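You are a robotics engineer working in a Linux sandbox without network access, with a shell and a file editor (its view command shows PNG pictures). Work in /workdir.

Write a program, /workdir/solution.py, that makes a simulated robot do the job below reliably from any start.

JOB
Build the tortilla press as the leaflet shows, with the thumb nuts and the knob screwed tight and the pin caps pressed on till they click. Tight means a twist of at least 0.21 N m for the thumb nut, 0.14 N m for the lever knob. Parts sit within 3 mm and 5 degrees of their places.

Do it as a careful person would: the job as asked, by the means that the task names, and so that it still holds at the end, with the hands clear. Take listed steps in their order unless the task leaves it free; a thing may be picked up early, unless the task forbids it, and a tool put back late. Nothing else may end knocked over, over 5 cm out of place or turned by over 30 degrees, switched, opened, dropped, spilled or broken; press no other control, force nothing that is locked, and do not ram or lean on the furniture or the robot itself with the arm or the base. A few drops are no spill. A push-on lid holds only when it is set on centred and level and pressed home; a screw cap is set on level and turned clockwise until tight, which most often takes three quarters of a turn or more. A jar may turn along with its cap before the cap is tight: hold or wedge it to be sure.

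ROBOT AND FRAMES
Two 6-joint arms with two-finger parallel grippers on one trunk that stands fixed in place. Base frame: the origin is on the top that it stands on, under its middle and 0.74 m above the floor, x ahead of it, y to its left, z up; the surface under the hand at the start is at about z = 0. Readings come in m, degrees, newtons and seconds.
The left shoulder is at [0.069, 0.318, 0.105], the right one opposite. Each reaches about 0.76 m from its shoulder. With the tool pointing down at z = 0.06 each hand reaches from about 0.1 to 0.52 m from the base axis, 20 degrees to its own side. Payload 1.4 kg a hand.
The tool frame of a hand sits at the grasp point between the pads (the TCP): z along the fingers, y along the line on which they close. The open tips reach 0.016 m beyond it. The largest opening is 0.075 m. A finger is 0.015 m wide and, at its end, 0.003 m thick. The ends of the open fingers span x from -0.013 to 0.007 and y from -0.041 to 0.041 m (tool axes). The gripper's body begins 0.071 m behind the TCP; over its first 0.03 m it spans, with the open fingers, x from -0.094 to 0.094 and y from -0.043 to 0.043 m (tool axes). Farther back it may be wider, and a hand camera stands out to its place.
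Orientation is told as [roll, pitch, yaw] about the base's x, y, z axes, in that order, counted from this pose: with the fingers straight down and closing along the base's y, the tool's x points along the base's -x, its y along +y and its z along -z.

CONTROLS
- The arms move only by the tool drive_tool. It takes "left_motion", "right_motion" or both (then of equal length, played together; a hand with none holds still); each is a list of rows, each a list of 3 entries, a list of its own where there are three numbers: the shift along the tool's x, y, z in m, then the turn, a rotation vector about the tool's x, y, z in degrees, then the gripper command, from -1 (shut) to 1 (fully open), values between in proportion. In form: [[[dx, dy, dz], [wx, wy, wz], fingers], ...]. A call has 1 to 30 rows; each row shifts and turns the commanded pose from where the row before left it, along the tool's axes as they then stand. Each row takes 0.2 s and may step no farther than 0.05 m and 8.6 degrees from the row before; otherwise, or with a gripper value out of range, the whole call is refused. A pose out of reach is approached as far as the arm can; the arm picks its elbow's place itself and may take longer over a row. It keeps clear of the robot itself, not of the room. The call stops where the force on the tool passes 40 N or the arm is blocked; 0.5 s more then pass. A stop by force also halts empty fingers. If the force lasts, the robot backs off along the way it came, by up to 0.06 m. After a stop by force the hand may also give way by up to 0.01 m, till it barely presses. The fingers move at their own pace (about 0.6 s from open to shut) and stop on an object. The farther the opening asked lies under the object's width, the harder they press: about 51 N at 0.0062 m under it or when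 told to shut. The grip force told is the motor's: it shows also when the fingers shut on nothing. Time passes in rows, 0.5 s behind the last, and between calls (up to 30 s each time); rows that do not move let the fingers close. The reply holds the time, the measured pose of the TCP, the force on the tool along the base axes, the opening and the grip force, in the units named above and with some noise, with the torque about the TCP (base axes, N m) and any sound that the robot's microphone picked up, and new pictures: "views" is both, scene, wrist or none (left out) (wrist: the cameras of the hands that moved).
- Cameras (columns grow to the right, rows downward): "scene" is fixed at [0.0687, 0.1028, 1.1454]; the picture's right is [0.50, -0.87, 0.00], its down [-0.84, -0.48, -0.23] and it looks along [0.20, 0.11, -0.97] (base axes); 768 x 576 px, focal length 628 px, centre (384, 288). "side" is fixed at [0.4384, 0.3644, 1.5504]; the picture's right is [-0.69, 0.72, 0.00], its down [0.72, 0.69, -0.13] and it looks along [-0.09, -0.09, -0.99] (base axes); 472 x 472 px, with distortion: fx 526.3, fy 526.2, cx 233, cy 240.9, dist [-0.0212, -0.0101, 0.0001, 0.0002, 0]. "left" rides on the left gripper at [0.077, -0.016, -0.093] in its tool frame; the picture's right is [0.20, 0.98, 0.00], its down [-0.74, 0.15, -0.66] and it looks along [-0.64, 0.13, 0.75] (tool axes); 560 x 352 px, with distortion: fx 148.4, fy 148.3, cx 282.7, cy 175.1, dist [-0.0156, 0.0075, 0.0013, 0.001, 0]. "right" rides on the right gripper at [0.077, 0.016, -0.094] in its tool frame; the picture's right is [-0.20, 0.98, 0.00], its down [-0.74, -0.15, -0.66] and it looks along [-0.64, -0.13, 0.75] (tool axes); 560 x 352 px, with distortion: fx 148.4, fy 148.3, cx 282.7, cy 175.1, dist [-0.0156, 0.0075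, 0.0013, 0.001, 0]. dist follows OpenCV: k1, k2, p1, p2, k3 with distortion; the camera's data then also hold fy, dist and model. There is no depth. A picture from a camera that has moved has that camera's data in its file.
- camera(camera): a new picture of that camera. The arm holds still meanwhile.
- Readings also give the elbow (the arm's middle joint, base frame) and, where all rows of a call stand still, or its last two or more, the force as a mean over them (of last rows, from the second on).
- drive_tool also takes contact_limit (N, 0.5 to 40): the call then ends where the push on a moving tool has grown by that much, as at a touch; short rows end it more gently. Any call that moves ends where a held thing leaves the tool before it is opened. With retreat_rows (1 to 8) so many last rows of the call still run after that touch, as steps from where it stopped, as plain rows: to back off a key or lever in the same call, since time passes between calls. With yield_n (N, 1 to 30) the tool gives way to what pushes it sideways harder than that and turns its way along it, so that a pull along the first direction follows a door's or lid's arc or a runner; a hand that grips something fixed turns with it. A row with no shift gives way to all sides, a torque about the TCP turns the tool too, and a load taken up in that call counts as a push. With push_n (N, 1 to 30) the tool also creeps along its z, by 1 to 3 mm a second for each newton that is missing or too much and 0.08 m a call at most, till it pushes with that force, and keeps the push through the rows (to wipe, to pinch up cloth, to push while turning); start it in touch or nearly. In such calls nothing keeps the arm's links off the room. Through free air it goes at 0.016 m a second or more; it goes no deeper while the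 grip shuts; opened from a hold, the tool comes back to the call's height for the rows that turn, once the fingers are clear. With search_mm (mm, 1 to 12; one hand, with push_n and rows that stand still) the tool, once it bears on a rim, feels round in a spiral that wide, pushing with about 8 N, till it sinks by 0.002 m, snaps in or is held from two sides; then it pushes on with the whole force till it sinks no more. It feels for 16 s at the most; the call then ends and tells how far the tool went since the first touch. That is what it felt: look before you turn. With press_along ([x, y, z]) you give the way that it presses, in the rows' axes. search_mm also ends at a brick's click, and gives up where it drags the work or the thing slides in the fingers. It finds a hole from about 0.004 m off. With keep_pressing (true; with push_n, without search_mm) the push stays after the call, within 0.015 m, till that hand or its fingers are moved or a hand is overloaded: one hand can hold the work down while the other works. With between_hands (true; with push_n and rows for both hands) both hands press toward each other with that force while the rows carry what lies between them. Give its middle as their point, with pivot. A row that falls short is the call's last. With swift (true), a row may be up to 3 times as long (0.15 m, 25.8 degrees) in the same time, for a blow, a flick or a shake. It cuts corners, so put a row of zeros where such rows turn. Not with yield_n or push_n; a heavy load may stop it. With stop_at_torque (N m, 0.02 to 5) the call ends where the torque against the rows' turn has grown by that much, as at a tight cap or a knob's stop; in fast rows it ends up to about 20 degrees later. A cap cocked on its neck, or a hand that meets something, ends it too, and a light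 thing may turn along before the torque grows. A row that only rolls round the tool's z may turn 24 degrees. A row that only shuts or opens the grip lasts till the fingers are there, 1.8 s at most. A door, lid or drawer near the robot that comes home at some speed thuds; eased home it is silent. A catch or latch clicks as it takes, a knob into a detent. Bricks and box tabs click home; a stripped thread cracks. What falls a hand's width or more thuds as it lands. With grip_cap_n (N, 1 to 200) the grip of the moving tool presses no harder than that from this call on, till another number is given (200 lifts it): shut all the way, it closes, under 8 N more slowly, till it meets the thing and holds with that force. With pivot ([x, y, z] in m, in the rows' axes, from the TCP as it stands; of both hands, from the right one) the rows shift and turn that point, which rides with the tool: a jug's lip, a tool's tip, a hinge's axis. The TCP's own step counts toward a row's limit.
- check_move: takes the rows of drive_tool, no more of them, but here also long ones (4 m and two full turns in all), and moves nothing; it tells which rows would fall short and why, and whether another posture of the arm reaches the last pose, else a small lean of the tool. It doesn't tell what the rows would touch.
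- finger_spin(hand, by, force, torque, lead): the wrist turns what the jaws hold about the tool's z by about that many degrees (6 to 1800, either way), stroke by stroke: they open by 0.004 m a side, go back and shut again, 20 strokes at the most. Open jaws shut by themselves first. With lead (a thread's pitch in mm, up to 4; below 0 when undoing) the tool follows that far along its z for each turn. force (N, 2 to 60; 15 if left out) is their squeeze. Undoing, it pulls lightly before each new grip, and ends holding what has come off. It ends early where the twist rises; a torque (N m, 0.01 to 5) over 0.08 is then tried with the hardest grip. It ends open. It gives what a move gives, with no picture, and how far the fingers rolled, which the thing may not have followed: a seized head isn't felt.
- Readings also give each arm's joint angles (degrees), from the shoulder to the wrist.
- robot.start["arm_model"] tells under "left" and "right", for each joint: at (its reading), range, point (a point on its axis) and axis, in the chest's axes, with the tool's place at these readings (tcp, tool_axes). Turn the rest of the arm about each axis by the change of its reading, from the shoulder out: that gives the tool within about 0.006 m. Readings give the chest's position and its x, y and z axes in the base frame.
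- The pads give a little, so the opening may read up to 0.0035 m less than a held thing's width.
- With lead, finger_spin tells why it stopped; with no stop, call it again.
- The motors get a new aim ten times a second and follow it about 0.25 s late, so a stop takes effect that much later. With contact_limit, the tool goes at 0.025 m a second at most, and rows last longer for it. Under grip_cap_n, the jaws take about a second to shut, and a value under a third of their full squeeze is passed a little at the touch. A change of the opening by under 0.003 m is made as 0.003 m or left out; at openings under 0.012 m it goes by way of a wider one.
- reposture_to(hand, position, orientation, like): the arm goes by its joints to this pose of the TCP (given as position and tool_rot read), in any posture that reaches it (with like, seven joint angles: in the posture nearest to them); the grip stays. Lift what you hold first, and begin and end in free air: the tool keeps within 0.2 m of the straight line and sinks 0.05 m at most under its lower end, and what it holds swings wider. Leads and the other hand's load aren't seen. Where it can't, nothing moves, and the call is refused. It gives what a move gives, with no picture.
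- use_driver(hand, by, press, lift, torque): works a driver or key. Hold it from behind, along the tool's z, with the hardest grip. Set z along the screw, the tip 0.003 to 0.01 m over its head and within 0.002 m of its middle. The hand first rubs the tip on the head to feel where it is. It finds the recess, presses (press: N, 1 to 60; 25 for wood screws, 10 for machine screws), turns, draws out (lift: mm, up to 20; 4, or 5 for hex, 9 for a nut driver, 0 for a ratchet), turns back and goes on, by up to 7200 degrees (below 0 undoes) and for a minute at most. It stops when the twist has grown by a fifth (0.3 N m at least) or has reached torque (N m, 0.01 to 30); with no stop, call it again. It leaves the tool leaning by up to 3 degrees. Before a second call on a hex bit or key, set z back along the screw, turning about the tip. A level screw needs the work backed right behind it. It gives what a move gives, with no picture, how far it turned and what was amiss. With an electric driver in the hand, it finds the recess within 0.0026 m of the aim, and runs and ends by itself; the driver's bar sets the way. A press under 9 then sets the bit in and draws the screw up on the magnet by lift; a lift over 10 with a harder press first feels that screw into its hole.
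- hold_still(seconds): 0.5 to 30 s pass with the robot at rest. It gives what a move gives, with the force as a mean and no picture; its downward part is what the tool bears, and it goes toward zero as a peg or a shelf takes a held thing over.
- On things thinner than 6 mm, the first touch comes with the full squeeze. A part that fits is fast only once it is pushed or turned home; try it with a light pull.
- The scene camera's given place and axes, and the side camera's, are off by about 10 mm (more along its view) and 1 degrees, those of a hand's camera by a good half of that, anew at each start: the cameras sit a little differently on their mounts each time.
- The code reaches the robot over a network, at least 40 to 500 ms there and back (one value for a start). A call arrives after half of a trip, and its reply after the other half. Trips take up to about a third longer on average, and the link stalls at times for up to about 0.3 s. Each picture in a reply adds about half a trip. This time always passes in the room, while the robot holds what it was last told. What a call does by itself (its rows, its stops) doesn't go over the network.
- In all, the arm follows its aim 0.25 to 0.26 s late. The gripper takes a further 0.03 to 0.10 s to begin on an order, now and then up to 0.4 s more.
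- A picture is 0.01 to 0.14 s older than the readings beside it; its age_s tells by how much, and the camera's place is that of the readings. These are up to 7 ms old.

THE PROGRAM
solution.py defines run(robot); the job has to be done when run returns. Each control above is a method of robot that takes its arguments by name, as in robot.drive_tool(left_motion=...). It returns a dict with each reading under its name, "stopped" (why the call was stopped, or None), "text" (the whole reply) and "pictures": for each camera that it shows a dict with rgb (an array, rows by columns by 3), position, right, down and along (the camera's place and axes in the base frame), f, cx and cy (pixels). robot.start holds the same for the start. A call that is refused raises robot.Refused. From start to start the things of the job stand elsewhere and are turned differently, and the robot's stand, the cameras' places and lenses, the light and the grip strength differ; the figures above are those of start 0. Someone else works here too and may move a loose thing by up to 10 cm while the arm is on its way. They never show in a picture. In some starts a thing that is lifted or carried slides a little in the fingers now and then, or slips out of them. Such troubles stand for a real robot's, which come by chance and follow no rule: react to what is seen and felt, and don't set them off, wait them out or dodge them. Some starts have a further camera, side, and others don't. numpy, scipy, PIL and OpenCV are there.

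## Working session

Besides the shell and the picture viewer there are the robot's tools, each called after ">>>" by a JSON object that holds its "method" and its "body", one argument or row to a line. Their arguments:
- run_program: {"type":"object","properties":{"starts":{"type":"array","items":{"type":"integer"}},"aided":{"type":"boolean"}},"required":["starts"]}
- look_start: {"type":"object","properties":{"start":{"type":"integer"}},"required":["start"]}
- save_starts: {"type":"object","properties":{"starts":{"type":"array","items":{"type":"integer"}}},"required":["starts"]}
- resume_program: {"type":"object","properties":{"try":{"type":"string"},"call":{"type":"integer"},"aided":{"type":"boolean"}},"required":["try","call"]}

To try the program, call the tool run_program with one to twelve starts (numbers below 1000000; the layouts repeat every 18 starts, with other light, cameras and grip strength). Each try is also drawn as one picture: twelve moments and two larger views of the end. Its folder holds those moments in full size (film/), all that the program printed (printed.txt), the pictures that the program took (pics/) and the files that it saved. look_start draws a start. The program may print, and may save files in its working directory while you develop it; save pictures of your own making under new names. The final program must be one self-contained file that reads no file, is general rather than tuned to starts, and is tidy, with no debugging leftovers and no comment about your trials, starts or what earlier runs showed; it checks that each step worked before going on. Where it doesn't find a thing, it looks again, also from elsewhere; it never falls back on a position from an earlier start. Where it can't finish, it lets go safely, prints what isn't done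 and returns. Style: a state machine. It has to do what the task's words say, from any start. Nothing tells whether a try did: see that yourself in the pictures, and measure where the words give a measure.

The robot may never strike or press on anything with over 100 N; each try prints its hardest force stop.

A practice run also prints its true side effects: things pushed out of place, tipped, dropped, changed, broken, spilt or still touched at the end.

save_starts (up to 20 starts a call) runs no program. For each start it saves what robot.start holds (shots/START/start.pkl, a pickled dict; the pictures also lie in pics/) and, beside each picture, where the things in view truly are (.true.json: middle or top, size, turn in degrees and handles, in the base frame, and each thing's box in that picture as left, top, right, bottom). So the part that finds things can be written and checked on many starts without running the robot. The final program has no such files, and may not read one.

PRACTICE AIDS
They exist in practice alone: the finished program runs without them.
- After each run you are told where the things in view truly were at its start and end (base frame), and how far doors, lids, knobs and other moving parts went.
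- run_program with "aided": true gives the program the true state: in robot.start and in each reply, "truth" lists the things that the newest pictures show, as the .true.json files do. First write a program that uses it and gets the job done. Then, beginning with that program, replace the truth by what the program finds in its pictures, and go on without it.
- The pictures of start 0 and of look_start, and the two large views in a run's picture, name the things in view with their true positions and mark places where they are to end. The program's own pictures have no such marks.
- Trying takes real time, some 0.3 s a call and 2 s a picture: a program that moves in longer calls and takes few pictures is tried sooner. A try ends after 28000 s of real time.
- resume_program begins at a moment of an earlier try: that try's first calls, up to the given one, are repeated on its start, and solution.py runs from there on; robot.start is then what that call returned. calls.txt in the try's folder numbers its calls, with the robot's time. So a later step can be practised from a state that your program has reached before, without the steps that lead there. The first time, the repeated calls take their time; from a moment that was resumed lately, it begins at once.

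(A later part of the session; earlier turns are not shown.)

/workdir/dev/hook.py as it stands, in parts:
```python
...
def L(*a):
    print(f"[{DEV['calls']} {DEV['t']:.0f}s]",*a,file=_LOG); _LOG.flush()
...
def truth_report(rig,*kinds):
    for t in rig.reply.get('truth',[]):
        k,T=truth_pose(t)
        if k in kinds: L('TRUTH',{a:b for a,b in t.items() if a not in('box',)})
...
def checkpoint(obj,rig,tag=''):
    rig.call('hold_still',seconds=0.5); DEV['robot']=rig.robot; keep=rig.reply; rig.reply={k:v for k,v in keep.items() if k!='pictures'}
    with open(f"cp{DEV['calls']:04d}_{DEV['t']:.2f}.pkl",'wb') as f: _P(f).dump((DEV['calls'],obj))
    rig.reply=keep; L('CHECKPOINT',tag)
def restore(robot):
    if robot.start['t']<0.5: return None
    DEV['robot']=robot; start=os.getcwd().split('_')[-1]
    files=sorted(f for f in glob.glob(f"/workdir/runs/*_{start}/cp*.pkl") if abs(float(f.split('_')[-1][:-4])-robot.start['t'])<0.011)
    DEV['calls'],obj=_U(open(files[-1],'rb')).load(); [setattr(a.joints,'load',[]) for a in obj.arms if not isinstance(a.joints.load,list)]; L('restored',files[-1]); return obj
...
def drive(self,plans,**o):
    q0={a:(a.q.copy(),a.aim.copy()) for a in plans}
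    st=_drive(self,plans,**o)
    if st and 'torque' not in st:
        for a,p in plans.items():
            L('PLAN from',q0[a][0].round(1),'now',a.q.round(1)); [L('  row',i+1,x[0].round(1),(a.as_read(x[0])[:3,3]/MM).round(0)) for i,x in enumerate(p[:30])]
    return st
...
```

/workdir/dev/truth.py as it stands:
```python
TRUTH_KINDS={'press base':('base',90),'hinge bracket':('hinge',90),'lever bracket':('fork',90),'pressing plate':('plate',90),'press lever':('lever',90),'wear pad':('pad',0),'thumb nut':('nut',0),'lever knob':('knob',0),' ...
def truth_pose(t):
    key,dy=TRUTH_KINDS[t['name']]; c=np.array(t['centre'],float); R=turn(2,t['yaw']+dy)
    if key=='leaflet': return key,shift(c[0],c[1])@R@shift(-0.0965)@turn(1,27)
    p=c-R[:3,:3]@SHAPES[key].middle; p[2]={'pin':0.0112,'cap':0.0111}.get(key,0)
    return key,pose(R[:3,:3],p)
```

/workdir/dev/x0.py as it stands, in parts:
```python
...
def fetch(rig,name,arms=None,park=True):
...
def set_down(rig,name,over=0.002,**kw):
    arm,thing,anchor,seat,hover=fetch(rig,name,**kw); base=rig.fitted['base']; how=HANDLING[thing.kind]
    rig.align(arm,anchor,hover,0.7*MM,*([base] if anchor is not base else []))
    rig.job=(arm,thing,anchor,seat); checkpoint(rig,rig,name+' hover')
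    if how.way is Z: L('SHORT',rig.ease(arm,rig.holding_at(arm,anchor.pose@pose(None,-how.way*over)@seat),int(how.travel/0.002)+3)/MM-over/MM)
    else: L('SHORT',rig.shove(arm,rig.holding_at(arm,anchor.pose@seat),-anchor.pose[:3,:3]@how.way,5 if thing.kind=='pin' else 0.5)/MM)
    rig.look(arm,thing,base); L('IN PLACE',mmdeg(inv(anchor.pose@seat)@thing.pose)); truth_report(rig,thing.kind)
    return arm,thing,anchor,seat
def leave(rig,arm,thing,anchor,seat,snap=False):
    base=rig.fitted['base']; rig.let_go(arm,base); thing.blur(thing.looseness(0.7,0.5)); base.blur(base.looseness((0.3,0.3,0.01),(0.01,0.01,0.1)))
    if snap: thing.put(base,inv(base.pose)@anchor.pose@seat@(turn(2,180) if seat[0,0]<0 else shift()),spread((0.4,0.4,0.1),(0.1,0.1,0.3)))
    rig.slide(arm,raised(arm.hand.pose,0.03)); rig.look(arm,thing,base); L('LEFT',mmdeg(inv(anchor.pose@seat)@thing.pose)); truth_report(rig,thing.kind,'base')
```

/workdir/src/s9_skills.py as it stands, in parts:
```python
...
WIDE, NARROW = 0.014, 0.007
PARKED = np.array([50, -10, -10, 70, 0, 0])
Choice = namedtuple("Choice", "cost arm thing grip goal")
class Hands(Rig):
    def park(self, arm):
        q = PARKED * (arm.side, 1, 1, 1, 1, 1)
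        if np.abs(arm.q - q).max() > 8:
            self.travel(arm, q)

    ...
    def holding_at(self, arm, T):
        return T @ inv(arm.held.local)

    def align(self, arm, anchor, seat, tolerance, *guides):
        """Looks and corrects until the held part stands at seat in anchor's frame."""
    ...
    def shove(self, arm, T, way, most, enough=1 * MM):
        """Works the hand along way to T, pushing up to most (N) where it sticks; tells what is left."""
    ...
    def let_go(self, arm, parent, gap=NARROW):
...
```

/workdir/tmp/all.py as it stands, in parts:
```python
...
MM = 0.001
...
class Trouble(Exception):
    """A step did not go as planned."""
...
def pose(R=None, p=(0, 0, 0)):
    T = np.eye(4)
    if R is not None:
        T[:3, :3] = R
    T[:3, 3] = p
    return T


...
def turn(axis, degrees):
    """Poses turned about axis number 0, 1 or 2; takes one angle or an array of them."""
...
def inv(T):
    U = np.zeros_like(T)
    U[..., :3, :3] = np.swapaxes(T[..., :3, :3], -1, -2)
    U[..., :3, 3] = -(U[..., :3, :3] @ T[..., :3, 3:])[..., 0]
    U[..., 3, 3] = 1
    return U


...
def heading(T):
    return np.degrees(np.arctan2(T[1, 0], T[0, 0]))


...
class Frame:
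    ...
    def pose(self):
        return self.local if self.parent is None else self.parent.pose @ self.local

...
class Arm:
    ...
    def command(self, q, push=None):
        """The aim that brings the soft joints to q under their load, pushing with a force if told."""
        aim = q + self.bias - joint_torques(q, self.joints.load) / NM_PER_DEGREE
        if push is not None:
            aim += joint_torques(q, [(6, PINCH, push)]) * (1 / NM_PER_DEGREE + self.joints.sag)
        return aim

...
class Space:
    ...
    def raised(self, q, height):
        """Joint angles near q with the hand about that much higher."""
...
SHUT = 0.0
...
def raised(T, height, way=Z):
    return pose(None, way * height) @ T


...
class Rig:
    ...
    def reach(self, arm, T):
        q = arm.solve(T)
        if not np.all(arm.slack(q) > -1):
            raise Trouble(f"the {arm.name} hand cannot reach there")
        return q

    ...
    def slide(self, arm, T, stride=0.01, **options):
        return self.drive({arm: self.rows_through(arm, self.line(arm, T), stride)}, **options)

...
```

```bash
cd /workdir; cat dev/x0.py dev/build.sh; cat dev/hook.py; tail -22 runs/025_start13/log.txt | cut -c1-200; cat runs/025_start13/printed.txt | tail -20
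```

```text
LF={'4':(0.625,0.03,-89+90),'13':(0.645,0.064,0)}
def setup(robot):
    rig=Hands(robot); aided_things(rig,LF[os.getcwd().split('start')[-1]])
    base=next(t for t in rig.things if t.kind=='base'); rig.fitted={'base':base}
    for arm in rig.arms:
        rig.view(arm,np.array([0.3,0.3*arm.side]),0.13); rig.look(arm,others=6)
        rig.view(arm,base.centre+(0,0.12*arm.side,0),0.13,60); rig.look(arm,others=6)
        rig.view(arm,base.centre+(0,0.12*arm.side,0),0.13,-60); rig.look(arm,others=6)
        L(arm.name,'foot',mmdeg(inv(arm.mount)@arm.foot.pose),'offs',arm.joints.offsets,'cam',arm.camera.local[:3,3]/MM)
        rig.park(arm)
    return rig
def loose(rig,kind): return [t for t in rig.things if t.kind==kind and t.parent is None]
STEP={s.name:s for s in LEAFLET}
def fetch(rig,name,arms=None,park=True):
    step=STEP[name]; how=HANDLING[step.kind]; anchor=rig.fitted[step.anchor]; seat=step.seat
    c=rig.choose(loose(rig,step.kind),anchor.pose@seat,arms or rig.arms); arm=c.arm; L('CHOICE',name,arm.name,c.cost,mmdeg(c.grip),mmdeg(c.goal))
    if park: rig.park(rig.other(arm))
    rig.pick(arm,c.thing,c.grip)
    hover=pose(None,how.way*how.travel)@seat@c.goal
    if step.kind=='plate':
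        rig.travel(arm,rig.reach(arm,rig.holding_at(arm,anchor.pose@shift(0,0.07*arm.side,0.025)@hover))); rig.look(arm,c.thing,anchor)
    rig.travel(arm,rig.reach(arm,rig.holding_at(arm,anchor.pose@hover)))
    rig.fitted[name]=c.thing
    return arm,c.thing,anchor,seat@c.goal,hover
def set_down(rig,name,over=0.002,**kw):
    arm,thing,anchor,seat,hover=fetch(rig,name,**kw); base=rig.fitted['base']; how=HANDLING[thing.kind]
    rig.align(arm,anchor,hover,0.7*MM,*([base] if anchor is not base else []))
    rig.job=(arm,thing,anchor,seat); checkpoint(rig,rig,name+' hover')
    if how.way is Z: L('SHORT',rig.ease(arm,rig.holding_at(arm,anchor.pose@pose(None,-how.way*over)@seat),int(how.travel/0.002)+3)/MM-over/MM)
    else: L('SHORT',rig.shove(arm,rig.holding_at(arm,anchor.pose@seat),-anchor.pose[:3,:3]@how.way,5 if thing.kind=='pin' else 0.5)/MM)
    rig.look(arm,thing,base); L('IN PLACE',mmdeg(inv(anchor.pose@seat)@thing.pose)); truth_report(rig,thing.kind)
    return arm,thing,anchor,seat
def leave(rig,arm,thing,anchor,seat,snap=False):
    base=rig.fitted['base']; rig.let_go(arm,base); thing.blur(thing.looseness(0.7,0.5)); base.blur(base.looseness((0.3,0.3,0.01),(0.01,0.01,0.1)))
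    if snap: thing.put(base,inv(base.pose)@anchor.pose@seat@(turn(2,180) if seat[0,0]<0 else shift()),spread((0.4,0.4,0.1),(0.1,0.1,0.3)))
    rig.slide(arm,raised(arm.hand.pose,0.03)); rig.look(arm,thing,base); L('LEFT',mmdeg(inv(anchor.pose@seat)@thing.pose)); truth_report(rig,thing.kind,'base')
#!/bin/bash
# usage: build.sh [dev files...]  -> solution.py = src + hook + dev files ; no args = final
cd /workdir
cat src/s*.py > solution.py
if [ $# -gt 0 ]; then cat dev/truth.py dev/hook.py >> solution.py; for f in "$@"; do cat dev/$f >> solution.py; done; fi
python -m py_compile solution.py && wc -l solution.py

# ======================= development hook =======================
import os,sys,pickle,time,glob
np.set_printoptions(precision=2,suppress=True,linewidth=200)
_LOG=open('log.txt','w') if 'runs' in os.getcwd() else sys.stdout
DEV=dict(calls=0,pic=0,last=None,im=None,t=0)
def L(*a):
    print(f"[{DEV['calls']} {DEV['t']:.0f}s]",*a,file=_LOG); _LOG.flush()
def mmdeg(T): d=untwist(T); return np.r_[d[:3]/MM,d[3:]/DEG]
_call=Rig.call
def call(self,control,**kw):
    DEV['calls']+=1
    r=_call(self,control,**kw); DEV['t']=r['t']
    if control!='camera':
        s=control
        for a in self.arms:
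            if a.name+'_motion' in kw or kw.get('hand')==a.name:
                s+=f" {a.name[0]} n={len(kw.get(a.name+'_motion',[]))} p={a.hand.pose[:3,3]/MM} lag={(a.as_read(a.q)[:3,3]-a.as_read(a.aim-(a.command(a.q)-a.q))[:3,3])/MM} dq={a.q-a.aim} F={r[a.name+'_wrist_force']} M={r[a.name+'_wrist_torque']} w={a.width/MM:.1f}/{r[a.name+'_finger_force']}"
                with open('joints.txt','a') as f: print(a.name,len(kw.get(a.name+'_motion',[])),-sum(f[2][2] for f in a.joints.load)/9.81,int(a.aim_known),*a.q,*a.aim,*r[a.name+'_wrist_force'],*r[a.name+'_wrist_torque'],file=f)
        extra=[l for l in r['text'].split('\n') if not l.startswith(('left','right','t:','chest'))]
        L(s,{k:v for k,v in kw.items() if 'motion' not in k and control!='reposture_to'} or '',r['stopped'] or '',' | '.join(extra)[:300])
    return r
Rig.call=call
_picture=Rig.picture
def picture(self,camera):
    DEV['calls']+=1; r=self.robot.camera(camera=camera); p=Picture(r['pictures'][camera])
    with open(f"view{DEV['calls']:04d}.pkl",'wb') as f: pickle.dump(dict(camera=camera,data={k:v for k,v in r['pictures'][camera].items() if k!='rgb'},truth=r.get('truth'),arms={a.name:(a.q,a.width,a.camera.pose,a.hand.pose,a.held and self.things.index(a.held)) for a in self.arms},things=[(t.kind,t.pose,t.parent is not None) for t in self.things]),f)
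    DEV['truth']=r.get('truth')
    for a in self.arms:
        if a.name==camera:
            seat=inv(a.as_read(a.q))@p.stated_pose; d=mmdeg(DEV.setdefault(camera,seat)@inv(seat))
            L('picture',camera)
    return p
Rig.picture=picture
def _flush():
    if DEV['im'] is not None: cv2.imwrite(DEV['name'],DEV['im'][...,::-1],[cv2.IMWRITE_JPEG_QUALITY,88])
_observe=Rig.observe
_fit_shape=fit_shape
def fit_shape(*a):
    f=_fit_shape(*a); DEV.setdefault('fits',[]).append(f); DEV['args']=a; return f
def observe(self,picture,viewer,thing,*a,**k):
    before=inv(viewer.pose)@thing.pose; t0=time.process_time(); DEV['fits']=[]
    fit=_observe(self,picture,viewer,thing,*a,**k); raw=fit or DEV['fits'][0]; _,shape,_,_,hidden=DEV['args']
    T=inv(viewer.pose)@thing.pose
    if DEV['last'] is not picture:
        DEV['last']=picture; DEV['im']=cv2.resize(picture.rgb,None,fx=2,fy=2,interpolation=cv2.INTER_CUBIC); DEV['name']=f"ov{DEV['calls']:04d}_{picture.size[0]}.jpg"
    U=T if fit or not raw else before@twist(raw.offset)
    i,_=picture.outline(shape,U,hidden,gap=2)
    for u in picture.project(apply(U,shape.rounded(i,inv(U)[:3,3]))): cv2.circle(DEV['im'],(int((u[0]*2+.5)*8),int((u[1]*2+.5)*8)),5,(0,255,0) if fit else (255,0,255),-1,cv2.LINE_AA,3)
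    _flush()
    P=self.belief.relation(viewer,thing)[2]
    L('   see',thing.kind,('OK' if fit is DEV['fits'][0] else 'MOVED') if fit else 'NO',' '.join(f'{r.score:.2f}/{r.size:.0f}' if r else '-' for r in DEV['fits']),'d',mmdeg(inv(before)@U).round(1),'sd',np.sqrt(np.diag(P))/np.r_[[MM]*3,[DEG]*3],f'{time.process_time()-t0:.2f}s')
    return fit
Rig.observe=observe
def aided_things(rig,leaflet=None):
    for t in rig.robot.start['truth']:
        k,T=truth_pose(t)
        if k!='leaflet': add_thing(rig,k,T)
    if leaflet: add_thing(rig,'leaflet',shift(*leaflet[:2])@turn(2,leaflet[2])@shift(-0.0965)@turn(1,27),8)
def add_thing(rig,k,T,mm=2):
    th=Thing(rig.belief,k,T,spread(0.01,0.01)); th.blur(th.looseness((mm,mm,0.15),(0.05,0.05,mm*0.6))); rig.things.append(th); return th
def truth_report(rig,*kinds):
    for t in rig.reply.get('truth',[]):
        k,T=truth_pose(t)
        if k in kinds: L('TRUTH',{a:b for a,b in t.items() if a not in('box',)})
class _P(pickle.Pickler):
    def persistent_id(self,o):
        if o is DEV.get('robot'): return 'robot'
        if isinstance(o,type) and globals().get(o.__name__) is o and o.__module__==__name__: return 'class:'+o.__name__
        return None
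class _U(pickle.Unpickler):
    def persistent_load(self,i): return DEV['robot'] if i=='robot' else globals()[i[6:]]
def checkpoint(obj,rig,tag=''):
    rig.call('hold_still',seconds=0.5); DEV['robot']=rig.robot; keep=rig.reply; rig.reply={k:v for k,v in keep.items() if k!='pictures'}
    with open(f"cp{DEV['calls']:04d}_{DEV['t']:.2f}.pkl",'wb') as f: _P(f).dump((DEV['calls'],obj))
    rig.reply=keep; L('CHECKPOINT',tag)
def restore(robot):
    if robot.start['t']<0.5: return None
    DEV['robot']=robot; start=os.getcwd().split('_')[-1]
    files=sorted(f for f in glob.glob(f"/workdir/runs/*_{start}/cp*.pkl") if abs(float(f.split('_')[-1][:-4])-robot.start['t'])<0.011)
    DEV['calls'],obj=_U(open(files[-1],'rb')).load(); [setattr(a.joints,'load',[]) for a in obj.arms if not isinstance(a.joints.load,list)]; L('restored',files[-1]); return obj
_drive=Rig.drive
def drive(self,plans,**o):
    q0={a:(a.q.copy(),a.aim.copy()) for a in plans}
    st=_drive(self,plans,**o)
    if st and 'torque' not in st:
        for a,p in plans.items():
            L('PLAN from',q0[a][0].round(1),'now',a.q.round(1)); [L('  row',i+1,x[0].round(1),(a.as_read(x[0])[:3,3]/MM).round(0)) for i,x in enumerate(p[:30])]
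    return st
Rig.drive=drive
[160 344s]   row 2 [ -21.5   35.3  -15.4   64.6  -43.8 -109.7] [429.  -2. 130.]
[160 344s]   row 3 [ -21.9   35.3  -15.5   63.9  -45.1 -109.7] [428.  -6. 134.]
[160 344s]   row 4 [ -21.9   35.3  -15.5   63.9  -45.1 -109.7] [428.  -6. 134.]
[160 344s]   row 5 [ -21.9   35.3  -15.5   63.9  -45.1 -109.7] [428.  -6. 134.]
[160 344s] F 22 CAP [-2.38  1.48  0.17 -0.3   0.    0.75] PIN [-3.59  1.55 -1.91  0.87 15.89 -0.46]
[160 344s] TRUTH {'name': 'pivot pin', 'centre': [0.376, 0.227, 0.011], 'size': [0.022, 0.022, 0.07], 'yaw': 49.0, 'tilt': 90, 'foot_top_z': [0.0, 0.022]}
[160 344s] TRUTH {'name': 'pivot pin', 'centre': [0.426, 0.058, 0.062], 'size': [0.022, 0.022, 0.07], 'yaw': -170.0, 'tilt': 89, 'foot_top_z': [0.047, 0.076]}
[160 344s] TRUTH {'name': 'pin cap', 'centre': [0.261, -0.109, 0.011], 'size': [0.022, 0.022, 0.018], 'yaw': -24.0, 'tilt': 90, 'foot_top_z': [0.0, 0.022]}
[160 344s] TRUTH {'name': 'pin cap', 'centre': [0.429, 0.026, 0.062], 'size': [0.022, 0.022, 0.018], 'yaw': 0.0, 'tilt': 88, 'foot_top_z': [0.049, 0.076]}
[161 347s] drive_tool l n=9 p=[426.72  87.37  70.58] lag=[-0.91 -0.2  -0.4 ] dq=[-0.13  0.26 -0.04  0.21 -0.09 -0.24] F=[0.6, 0.1, 0.5] M=[0.29, 0.08, -0.08] w=20.9/58.1 r n=9 p=[429.04  19.88  70.62]
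[161 347s] TRUTH {'name': 'pivot pin', 'centre': [0.376, 0.227, 0.011], 'size': [0.022, 0.022, 0.07], 'yaw': 49.0, 'tilt': 90, 'foot_top_z': [0.0, 0.022]}
[161 347s] TRUTH {'name': 'pivot pin', 'centre': [0.427, 0.057, 0.062], 'size': [0.022, 0.022, 0.07], 'yaw': -169.0, 'tilt': 89, 'foot_top_z': [0.047, 0.076]}
[161 347s] TRUTH {'name': 'pin cap', 'centre': [0.261, -0.109, 0.011], 'size': [0.022, 0.022, 0.018], 'yaw': -24.0, 'tilt': 90, 'foot_top_z': [0.0, 0.022]}
[161 347s] TRUTH {'name': 'pin cap', 'centre': [0.431, 0.026, 0.062], 'size': [0.022, 0.022, 0.018], 'yaw': 3.0, 'tilt': 89, 'foot_top_z': [0.049, 0.076]}
[162 347s] picture right
[162 347s]    see base OK 0.36/1317 0.36/1324 d [-1.   0.8  0.1  0.   0.1  0.1] sd [0.21 0.27 0.18 0.12 0.09 0.1 ] 0.30s
[162 347s]    see cap OK 0.26/54 0.26/55 d [ 0.   0.   0.   0.3 -0.   0. ] sd [0.25 0.53 0.43 1.08 0.67 0.67] 0.07s
[163 347s] picture left
[163 347s]    see base OK 0.34/597 0.35/602 d [-0.2 -1.   0.3 -0.2 -0.1 -0. ] sd [0.21 0.27 0.35 0.11 0.12 0.1 ] 0.25s
[163 347s]    see pin OK 0.30/34 0.32/32 d [-0. -0.  0.  0. -0.  0.] sd [0.16 0.22 0.48 0.9  0.6  0.24] 0.03s
[164 349s] hold_still {'seconds': 0.5}  stops so far: 1
[164 349s] CHECKPOINT cap pressed
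[110.0, 0.0]
right joints allow a turn about the tool's z of: [180.0, -60.0]
chest position: [-0.0001, -0.0002, 0.105]
chest axes: [[1.0, 0.0001, 0.0], [-0.0001, 1.0, 0.0], [0.0, 0.0, 1.0]]
stops so far: 1
stopped in row 5 (right hand): the arm was blocked; the commanded pose is now the measured one
```

```bash
cd /workdir; grep "drive_tool l" runs/025_start13/log.txt | cut -c250-700; ls runs/025_start13; cat runs/025_start13/printed.txt | head -40; tail -15 runs/025_start13/calls.txt | cut -c1-200
```

```text
.07 -1.97  0.39] F=[-1.2, -2.6, -1.5] M=[0.03, -0.01, 0.0] w=21.1/57.8   
  0.79  3.26 -3.69  0.33] F=[0.7, -4.1, 0.5] M=[-0.02, 0.01, 0.0] w=21.1/58.1   
  4.81 -5.45  0.26] F=[1.3, -6.4, 1.3] M=[-0.07, 0.01, 0.0] w=21.1/58.1   
.29 -7.28  0.14] F=[2.2, -7.6, 0.5] M=[-0.07, 0.01, 0.02] w=21.1/57.6   
.92 -8.73  0.33] F=[1.3, -9.6, -0.6] M=[-0.15, 0.03, 0.04] w=21.1/58.3   
     1.86   9.35 -10.46   0.46] F=[1.9, -11.1, 1.0] M=[-0.11, 0.02, -0.03] w=21.1/57.7   
.14   1.99  11.91 -12.92   0.16] F=[0.5, -16.8, -0.6] M=[-0.13, -0.07, 0.09] w=21.1/57.5   heard: snap
  0.28   2.01  14.66 -15.75  -0.1 ] F=[0.1, -19.0, 0.2] M=[-0.11, -0.08, -0.03] w=21.1/57.7   
3    2.81  18.64 -21.76  -0.17] F=[-1.2, -1.9, 1.0] M=[0.2, -0.08, 0.03] w=21.1/57.8  stopped in row 5 (right hand): the arm was blocked; the commanded pose is now the measured one stops so far: 1 | stopped in row 5 (right hand): the arm was blocked; the commanded pose is now the measured one
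.33  0.93 -0.54] F=[-0.6, -0.4, 0.2] M=[-0.27, -0.08, 0.01] w=21.1/57.9   stops so far: 1
calls.txt
cp0144_316.60.pkl
cp0151_328.20.pkl
cp0164_349.00.pkl
film
film.png
joints.txt
log.txt
ov0124_560.jpg
ov0127_560.jpg
ov0132_560.jpg
ov0134_560.jpg
ov0136_560.jpg
ov0140_560.jpg
ov0149_560.jpg
ov0150_560.jpg
ov0162_560.jpg
ov0163_560.jpg
pics
printed.txt
solution.py
view0124.pkl
view0127.pkl
view0132.pkl
view0134.pkl
view0136.pkl
view0140.pkl
view0149.pkl
view0150.pkl
view0162.pkl
view0163.pkl
[110.0, 0.0]
right joints allow a turn about the tool's z of: [180.0, -60.0]
chest position: [-0.0001, -0.0002, 0.105]
chest axes: [[1.0, 0.0001, 0.0], [-0.0001, 1.0, 0.0], [0.0, 0.0, 1.0]]
stops so far: 1
stopped in row 5 (right hand): the arm was blocked; the commanded pose is now the measured one
150 326.6 s camera
151 328.2 s hold_still
152 329.9 s drive_tool
153 331.6 s drive_tool
154 333.3 s drive_tool
155 335.0 s drive_tool
156 336.7 s drive_tool
157 338.4 s drive_tool
158 340.1 s drive_tool
159 341.9 s drive_tool
160 344.1 s drive_tool
161 346.6 s drive_tool
162 346.8 s camera
163 347.4 s camera
164 349.0 s hold_still
```

```bash
cd /workdir; cat src/s3_vision.py; cat dev/x3.py dev/truth.py dev/lib.py dev/show.sh
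```

```text
# ---------------------------------------------------------------------------------------------
# Pictures, and fitting a shape's edges to one
# ---------------------------------------------------------------------------------------------

PIXEL_CENTRE = np.array([-0.35, -0.31])
OPPONENT_COLOURS = np.array([[0.33, 0.34, 0.33], [0.7, 0, -0.7], [-0.4, 0.8, -0.4]], np.float32)
FIT_ROUNDS = ((6, (3, 2)), (4, (1.5, 1, 1)), (2.5, (0.8, 0.7)))
Fit = namedtuple("Fit", "offset information pull score size")


class Picture:
    def __init__(self, data):
        self.rgb = data["rgb"]
        self.size = np.array(self.rgb.shape[1::-1])
        self.focal = np.array([data["f"], data.get("fy", data["f"])])
        self.centre = np.array([data["cx"], data["cy"]]) + PIXEL_CENTRE
        self.distortion = np.array(data.get("dist", np.zeros(5)), float)
        axes = np.array([data["right"], data["down"], data["along"]]).T
        self.stated_pose = pose(Rotation.from_matrix(axes).as_matrix(), data["position"])
        self.colours = cv2.GaussianBlur(self.rgb.astype(np.float32) @ OPPONENT_COLOURS.T, (0, 0), 0.6)
        self.maps = {}

    def project(self, points):
        """The pixels of points given in the camera's frame."""
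        depth = np.maximum(points[..., 2], 1e-3)
        x, y = (np.clip(points[..., i] / depth, -2.6, 2.6) for i in (0, 1))
        k1, k2, p1, p2, k3 = self.distortion.tolist()
        r2 = x * x + y * y
        scale = 1 + r2 * (k1 + r2 * (k2 + r2 * k3)) + 2 * p1 * y + 2 * p2 * x
        return np.stack([x * scale + p2 * r2, y * scale + p1 * r2], -1) * self.focal + self.centre

    def rays(self, pixels):
        ideal = (np.asarray(pixels, float) - self.centre) / self.focal
        rays = np.c_[ideal, np.ones(len(ideal))]
        for _ in range(5):
            rays[:, :2] += (pixels - self.project(rays)) / self.focal * 0.8
        return rays

    def shows(self, points, pixels, border=3):
        inside = (pixels > border) & (pixels < self.size - 1 - border)
        return inside[..., 0] & inside[..., 1] & (points[..., 2] > 0.02)

    def across(self, points, tangents):
        """Unit normals, in the picture, of edges through points."""
        along = unit(self.project(points + tangents * 1e-4) - self.project(points))
        return np.stack([-along[..., 1], along[..., 0]], -1)

    def motion(self, points, normals):
        """How far each edge point moves along its normal for a twist in the camera's frame."""
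        pixels = self.project(points)
        pull = np.stack([((self.project(points + axis * 1e-5) - pixels) * normals).sum(1) / 1e-5
                         for axis in (X, Y, Z)], 1)
        return np.c_[pull, np.cross(points, pull)]

    def outline(self, shape, T, hidden, gap=1.5):
        """The samples of a shape at T that can be seen, about gap pixels apart, with weights."""
        eye = inv(T)[:3, 3]
        chosen = shape.facing(eye)
        points = apply(T, shape.points[chosen])
        pixels = self.project(points)
        ahead = self.project(points + shape.tangents[chosen] @ T[:3, :3].T * 1e-4)
        spans = norm(ahead - pixels) * shape.lengths[chosen] / 1e-4 * self.shows(points, pixels)
        keep = np.diff(np.floor(np.r_[0, np.cumsum(spans)] / gap)) > 0
        keep[keep] = ~shape.hides(eye, shape.points[chosen[keep]])
        keep[keep] = ~hidden(points[keep])
        return chosen[keep], np.clip(spans[keep] / gap, 1, 2)

    def edge_peaks(self, pixels, normals, is_line, reach):
        """Offsets and strengths of the four clearest edges on each normal."""
        steps = np.arange(-reach - 1.5, reach + 1.51, 0.5)
        middle = pixels[:, None] + normals[:, None] * steps[:, None]
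        aside = np.c_[normals[:, 1], -normals[:, 0]][:, None]
        a, b, c = (cv2.remap(self.colours, (middle + k * aside).astype(np.float32), None,
                             cv2.INTER_CUBIC, borderMode=cv2.BORDER_REPLICATE) for k in (-1, 0, 1))
        profile = (a + b + c) / 3
        step = norm(profile[:, 4:] - profile[:, :-4]) / 2 + norm(profile[:, 3:-1] - profile[:, 1:-3])
        dip = 2 * (profile[:, 4:, 0] + profile[:, :-4, 0] - 2 * profile[:, 2:-2, 0])
        response = np.where(is_line[:, None], dip, step)
        before, here, after = response[:, :-2], response[:, 1:-1], response[:, 2:]
        strength = np.maximum(here - 1.5 * norm(c - a)[:, 3:-3] - 4, 0) * (here > before) * (here >= after)
        bend = np.maximum(2 * here - before - after, 1e-6)
        offsets = steps[3:-3] + np.clip(0.25 * (after - before) / bend, -0.5, 0.5)
        best = np.argsort(-strength, axis=1)[:, :4]
        return np.take_along_axis(offsets, best, 1), np.take_along_axis(strength, best, 1)

    def edge_maps(self, blur):
        """For eight directions, how near each pixel is to an edge running that way."""
        if blur not in self.maps:
            gx, gy = (cv2.Sobel(self.colours, cv2.CV_32F, *d) / 8 for d in ((1, 0), (0, 1)))
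            xx, xy, yy = (cv2.GaussianBlur((a * b).sum(2), (0, 0), 0.8)
                          for a, b in ((gx, gx), (gx, gy), (gy, gy)))
            width = 2 * (blur // 2) + 1
            maps = []
            for angle in np.arange(8) * np.pi / 4:
                power = (xx - yy) * float(np.cos(angle)) + 2 * xy * float(np.sin(angle)) - 0.4 * (xx + yy)
                edge = np.maximum(np.sqrt(np.maximum(power, 0) / 0.6) - 1.5, 0)
                edge /= edge + 6
                near = cv2.GaussianBlur(cv2.dilate(edge, np.ones((width, width))), (0, 0), blur * 0.6)
                maps.append(near - 0.7 * cv2.blur(edge, (6 * width + 1, 6 * width + 1)))
            self.maps[blur] = np.array(maps)
        return self.maps[blur]

    def rough_scores(self, points, tangents, poses, blur):
        """How well edge points meet the picture's edges under each of many poses."""
        maps, scores = self.edge_maps(blur), []
        for some in np.array_split(poses, 1 + len(poses) * len(points) // 40000):
            placed = apply(some, points)
            pixels = self.project(placed)
            along = self.project(placed + tangents @ np.swapaxes(some[:, :3, :3], 1, 2) * 1e-4) - pixels
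            direction = np.rint(np.arctan2(along[..., 0], -along[..., 1]) / np.pi * 8).astype(int) % 8
            shown = self.shows(placed, pixels, 1)
            cells = np.rint(pixels).astype(int) * shown[..., None]
            scores.append((maps[direction, cells[..., 1], cells[..., 0]] * shown).mean(1))
        return np.concatenate(scores)


def match_edges(offsets, strengths, expected, sigma):
    """For each point, the miss to its likeliest edge and how good that match is."""
    misses = offsets - expected[:, None]
    quality = strengths / (strengths + 20) * np.exp(-0.5 * (misses / sigma) ** 2)
    best = quality.argmax(1)[:, None]
    return np.take_along_axis(misses, best, 1)[:, 0], np.take_along_axis(quality, best, 1)[:, 0]


def refine(picture, shape, T, prior, hidden, offset):
    """Pulls the shape, at T @ twist(offset) in the camera's frame, onto the picture's edges."""
    stiffness = np.linalg.inv(prior)
    for reach, sigmas in FIT_ROUNDS:
        U = T @ twist(offset)
        chosen, weights = picture.outline(shape, U, hidden)
        if len(chosen) < 8:
            return None
        points = apply(U, shape.rounded(chosen, inv(U)[:3, 3]))
        pixels = picture.project(points)
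        normals = picture.across(points, shape.tangents[chosen] @ U[:3, :3].T)
        motion = picture.motion(points, normals) @ adjoint(U)
        motion[:, :3] = motion[:, :3] @ twist(offset)[:3, :3].T
        pairs = cKDTree(pixels).query_pairs(3.0, output_type="ndarray")
        a, b = pairs.T
        beside = np.abs(((pixels[a] - pixels[b]) * normals[a]).sum(1)) > 0.5
        crowded = np.unique(pairs[beside & (np.abs((normals[a] * normals[b]).sum(1)) > 0.92)])
        weights[crowded] *= 0.2
        peaks = picture.edge_peaks(pixels, normals, shape.kinds[chosen] == LINE, reach)
        step = np.zeros(6)
        for sigma in np.repeat(sigmas, 2):
            misses, quality = match_edges(*peaks, motion @ step, sigma)
            trust = weights * quality / max(sigma, 1) ** 2 / (1 + weights.sum() / 600)
            information = motion.T @ (motion * trust[:, None])
            step += np.linalg.solve(information + stiffness,
                                    motion.T @ (trust * misses) - stiffness @ (offset + step))
        offset = offset + step
    quality = match_edges(*peaks, motion @ step, 0.8)[1]
    return Fit(offset, information, (information + stiffness) @ offset,
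               weights @ quality / weights.sum(), weights.sum())


def first_guesses(picture, shape, T, prior, hidden):
    """Offsets to refine from: where the prior is wide, the best of a grid laid over it."""
    chosen = picture.outline(shape, T, hidden, gap=3)[0]
    if len(chosen) < 5:
        return []
    chosen = chosen[::1 + len(chosen) // 90]
    points = apply(T, shape.points[chosen])
    motion = picture.motion(points, picture.across(points, shape.tangents[chosen] @ T[:3, :3].T))
    root = np.linalg.cholesky(prior)
    _, pixels, axes = np.linalg.svd(motion @ adjoint(T) @ root / np.sqrt(len(chosen)), False)
    if pixels[0] < 1.5:
        return [np.zeros(6)]
    for blur in (2, 3, 4, 6, 8, 12):
        counts = np.floor(3.2 * pixels / blur / 0.9).astype(int)
        if np.prod(2 * counts + 1) < 9000:
            break
    trials = grid(*(np.arange(-n, n + 1) * 0.9 * blur / max(p, 1e-3) for n, p in zip(counts, pixels)))
    trials = trials[norm(trials) < 3.8]
    offsets = trials @ axes @ root.T
    scores = picture.rough_scores(shape.points[chosen], shape.tangents[chosen], T @ twist(offsets), blur)
    scores -= 0.003 * norm(trials) ** 2
    guesses = []
    while len(guesses) < 3 and scores.max() > -1:
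        best = scores.argmax()
        guesses.append(offsets[best])
        scores[norm((trials - trials[best]) * pixels) < 2 * blur] = -9
    return guesses


def fit_shape(picture, shape, T, prior, hidden):
    """The best fit of a shape near T, or None where too little of it is in view."""
    guesses = first_guesses(picture, shape, T, prior, hidden)
    fits = [refine(picture, shape, T, prior, hidden, guess) for guess in guesses]
    return max(filter(None, fits), default=None,
               key=lambda fit: fit.score - 0.004 * fit.offset @ np.linalg.solve(prior, fit.offset))


def arc(rig,arm,A,grip,a0,a1,dz0,dz1,step=8):
    n=int(np.ceil(abs(a1-a0)/step)); sh=np.arange(1,n+1)/n
    return [(rig.reach(arm,raised(A@turn(2,a0+(a1-a0)*s)@grip,dz0+(dz1-dz0)*s))+arm.bias) for s in sh]
def run(robot):
    rig=restore(robot); base=next(t for t in rig.things if t.kind=='base'); arm=rig.arms[0]
    nut=next(t for t in rig.things if t.kind=='nut' and t.parent is base); seat=LEAFLET[4][1]
    def rep(tag):
        r=next(t for t in rig.reply['truth'] if t['name']=='thumb nut' and t['centre'][2]>0.02)
        b=next(t for t in rig.reply['truth'] if t['name']=='press base')
        print(tag,r['centre'],r['yaw'],r['tilt'],r['foot_top_z'],b['centre'][:2],b['yaw'],'M',rig.reply['left_wrist_torque'][2],'dq6',round((arm.q-arm.aim)[5],2),rig.reply['stopped'])
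    arm.bias[:]=(0.2,-0.3,0,0,0,0); z=0.008
    grip=HANDLING['nut'].grips[4].pose; A=base.pose@seat
    A=A@turn(2,heading(inv(A)@arm.hand.pose@inv(grip)))
    for k in range(14):
        rig.drive({arm:[(arm.aim,0.040)]*2+[(q,0.040) for q in arc(rig,arm,A,grip,0,180,z,z,15)]},swift=True); rep('back')
        rig.set_fingers(arm,SHUT)
        st=rig.drive({arm:[(q,SHUT) for q in arc(rig,arm,A,grip,180,0,z-0.001,z-0.002,15)]},swift=True,stop_at_torque=0.25,grip_cap_n=15); rep('turned')
        z=max(z-0.0005,0.003)
        if st: print(rig.reply['text'][-300:]); break
    checkpoint(rig,rig,'end')
TRUTH_KINDS={'press base':('base',90),'hinge bracket':('hinge',90),'lever bracket':('fork',90),'pressing plate':('plate',90),'press lever':('lever',90),'wear pad':('pad',0),'thumb nut':('nut',0),'lever knob':('knob',0),'pin cap':('cap',29),'pivot pin':('pin',-34),'pin rest':('rest',90),'tortilla press leaflet':('leaflet',90)}
def truth_pose(t):
    key,dy=TRUTH_KINDS[t['name']]; c=np.array(t['centre'],float); R=turn(2,t['yaw']+dy)
    if key=='leaflet': return key,shift(c[0],c[1])@R@shift(-0.0965)@turn(1,27)
    p=c-R[:3,:3]@SHAPES[key].middle; p[2]={'pin':0.0112,'cap':0.0111}.get(key,0)
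    return key,pose(R[:3,:3],p)
import os,pickle,json,sys,time,glob
os.environ['OMP_NUM_THREADS']='1'
exec(compile(''.join(open(f).read() for f in sorted(glob.glob('/workdir/src/s*.py'))),'/workdir/tmp/all.py','exec'))
open('/workdir/tmp/all.py','w').write(''.join(open(f).read() for f in sorted(glob.glob('/workdir/src/s*.py'))))
from viz import *
np.set_printoptions(precision=4,suppress=True,linewidth=170)
exec(open('/workdir/dev/truth.py').read())
def load_start(s): return pickle.load(open(f'/workdir/shots/{s}/start.pkl','rb'))
def load_truth(s):
    T={}
    for f in sorted(glob.glob(f'/workdir/shots/{s}/pics/*.true.json')):
        for t in json.load(open(f))['things']: T[t['name'],tuple(t['centre'])]=t
    return [truth_pose(t) for t in T.values()]
#!/bin/bash
# show.sh [run prefix] [grep -v pattern] [tail n]
d=$(ls -d /workdir/runs/${1:-0}* | tail -1); echo $d
grep -v "picture\|hold_still\|TRUTH.*'foot_top_z': \[0.0, 0.0[0-3]\|${2:-zzzz}" $d/log.txt | sed "s/'size': [^]]*], //; s/ sd \[.*//; s/ M=[^]]*]//; s/  */ /g" | cut -c1-${4:-190} | tail -${3:-50}
```

```bash
cd /workdir
cat >> src/s9_skills.py <<'E'

    def press_together(self, pushes):
        """Pushes each hand along its way, harder and harder, until a snap is heard."""
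        stands = {arm: arm.q for arm in pushes}

        def lean_in(force, rows):
            aims = {arm: arm.command(stands[arm], way * force) for arm, way in pushes.items()}
            return self.drive({arm: [(aim, arm.opening) for aim in np.linspace(arm.aim, aims[arm], rows + 1)[1:]]
                               + [(aims[arm], arm.opening)] * 2 for arm in pushes})

        snapped = False
        for force in (5, 10, 13, 15, 17, 19, 21):
            stopped = lean_in(force, 4)
            snapped = "snap" in self.reply["text"]
            if stopped or snapped:
                break
        lean_in(0, 8)
        return snapped or "snap" in self.reply["text"]

    def swing(self, arm, axis, grip, start, end, stride, opening):
        """A plan that turns the hand about the z of axis from one angle to another."""
        angles = np.linspace(start, end, 1 + int(np.ceil(abs(end - start) / stride)))[1:]
        return [(arm.command(q), opening) for q in self.reach(arm, axis @ turn(2, angles) @ grip)]

    def screw(self, arm, axis, grip, sweep, tight):
        """Screws down the part in the hand; axis is its seat, turned as it is at a stroke's start."""
        opening = arm.width + WIDE
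        turned = angle = 0.0

        def stroke(stride, length, **options):
            nonlocal turned, angle
            T = raised(axis, max(THREAD_RUN - turned / 360 * THREAD_PITCH, 0) - 0.5 * MM)
            if angle < -sweep + length / 2:
                back = self.swing(arm, raised(T, 1 * MM), grip, angle, 0, 18, opening)
                self.drive({arm: [(arm.aim, opening)] * 2 + back}, swift=True)
                angle = 0.0
            plan = self.swing(arm, T, grip, angle, max(angle - length, -sweep), stride, SHUT)
            stopped = self.drive({arm: [(arm.aim, SHUT)] + plan}, swift=stride > 8, **options)
            done = (angle - heading(inv(axis) @ arm.hand.pose @ inv(grip)) + 30) % 360 - 30
            turned, angle = turned + done, angle - done
            L('STROKE',round(done),round(turned),stopped); truth_report(self,'knob','nut')
            return stopped, done

        while turned < 3600 and not stroke(15, sweep, stop_at_torque=0.25, grip_cap_n=18)[0]:
            pass
        for _ in range(8):
            stopped, done = stroke(2, 56, stop_at_torque=tight, grip_cap_n=200)
            if stopped and done < 12:
                return turned
        raise Trouble("it does not get tight")
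E
sed -i 's/^PARKED = /THREAD_RUN, THREAD_PITCH = 0.006, 0.001\nPARKED = /' src/s9_skills.py
cat > dev/x11.py <<'E'
def run(robot):
    rig=restore(robot); left,right=rig.arms; base=rig.fitted['base']
    for a in rig.arms:
        rig.let_go(a,base); rig.slide(a,raised(a.hand.pose,0.03))
    truth_report(rig,'pin','cap')
    leave(rig,*set_down(rig,'wear pad'),snap=True)
    leave(rig,*set_down(rig,'lever'),snap=True); checkpoint(rig,rig,'lever on')
    rig.park(right)
    arm,pin,anchor,seat=set_down(rig,'lever pin',arms=[left]); checkpoint(rig,rig,'lever pin in')
    arm,cap,anchor,seat,hover=fetch(rig,'lever cap',[right],park=False)
    rig.align(arm,anchor,hover,0.7*MM,base); way=anchor.pose[:3,1]
    L('SHORT',rig.shove(arm,rig.holding_at(arm,anchor.pose@seat),way,1.6)/MM); truth_report(rig,'pin','cap')
    L('SNAP',rig.press_together({right:way,left:-way})); truth_report(rig,'pin','cap')
    for a in rig.arms:
        rig.let_go(a,base); rig.slide(a,raised(a.hand.pose,0.03))
    truth_report(rig,'pin','cap'); checkpoint(rig,rig,'lever cap on')
    arm,knob,anchor,seat=set_down(rig,'knob',over=-0.004); rig.job=(arm,knob,anchor,seat); checkpoint(rig,rig,'knob on')
E
dev/build.sh x0.py x11.py
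```

```text
1730 solution.py
```

>>> {"method": "resume_program", "body": {
  "try": "025_start13",
  "call": 164,
  "aided": true
}}

```text
start 13: the program crashed; ended at 531 s after 83 calls; force stops 0; side effects: press hinge pin is still touched; picture: runs/026_start13/film.png
truly, at the start (base frame, m): press base middle [0.311, 0.042, 0.021], turned -84.0 degrees; hinge bracket middle [0.194, 0.382, 0.025], turned -180.0 degrees; lever bracket middle [0.233, -0.162, 0.046], turned -6.0 degrees; pressing plate middle [0.459, 0.417, 0.031], turned -88.0 degrees; pivot pin middle [0.376, 0.227, 0.011], turned 50.0 degrees; wear pad middle [0.299, -0.251, 0.009], turned 5.0 degrees; press lever middle [0.261, -0.462, 0.017], turned 143.0 degrees; pivot pin middle [0.433, 0.244, 0.011], turned 50.0 degrees; thumb nut middle [0.205, 0.195, 0.008], turned 153.0 degrees; thumb nut middle [0.509, 0.155, 0.008], turned 55.0 degrees; thumb nut middle [0.118, -0.195, 0.008], turned -166.0 degrees; thumb nut middle [0.407, -0.22, 0.008], turned -107.0 degrees; pin cap middle [0.261, -0.109, 0.011], turned -24.0 degrees; pin cap middle [0.374, -0.132, 0.011], turned -42.0 degrees; lever knob middle [0.474, -0.286, 0.017], turned 180.0 degrees; pin rest middle [0.408, 0.225, 0.007], turned -73.0 degrees
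truly, at the end (base frame, m): press base middle [0.311, 0.042, 0.021], turned -84.0 degrees; hinge bracket middle [0.427, 0.055, 0.051], turned 96.0 degrees; lever bracket middle [0.193, 0.029, 0.072], turned -83.0 degrees; pressing plate middle [0.33, 0.044, 0.057], turned -84.0 degrees; pivot pin middle [0.193, 0.031, 0.103], turned 7.0 degrees; wear pad middle [0.3, 0.041, 0.085], turned 6.0 degrees; press lever middle [0.302, 0.041, 0.11], turned -84.0 degrees; pivot pin middle [0.427, 0.058, 0.061], turned -173.0 degrees; thumb nut middle [0.205, 0.195, 0.008], turned 153.0 degrees; thumb nut middle [0.509, 0.155, 0.008], turned 55.0 degrees; thumb nut middle [0.118, -0.195, 0.008], turned -166.0 degrees; thumb nut middle [0.407, -0.22, 0.008], turned -107.0 degrees; pin cap middle [0.32, -0.103, 0.011], turned -38.0 degrees; pin cap middle [0.43, 0.027, 0.061], turned 7.0 degrees; lever knob middle [0.474, -0.286, 0.017], turned 180.0 degrees; pin rest middle [0.408, 0.225, 0.007], turned -73.0 degrees
Traceback (most recent call last):
  File "solution.py", line 1723, in run
    arm,cap,anchor,seat,hover=fetch(rig,'lever cap',[right],park=False)
                              ~~~~~^^^^^^^^^^^^^^^^^^^^^^^^^^^^^^^^^^^^
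  File "solution.py", line 1695, in fetch
    rig.pick(arm,c.thing,c.grip)
    ~~~~~~~~^^^^^^^^^^^^^^^^^^^^
  File "solution.py", line 1471, in pick
    raise Trouble(f"the {thing.kind} is not where it was")
<run_path>.Trouble: the cap is not where it was
```

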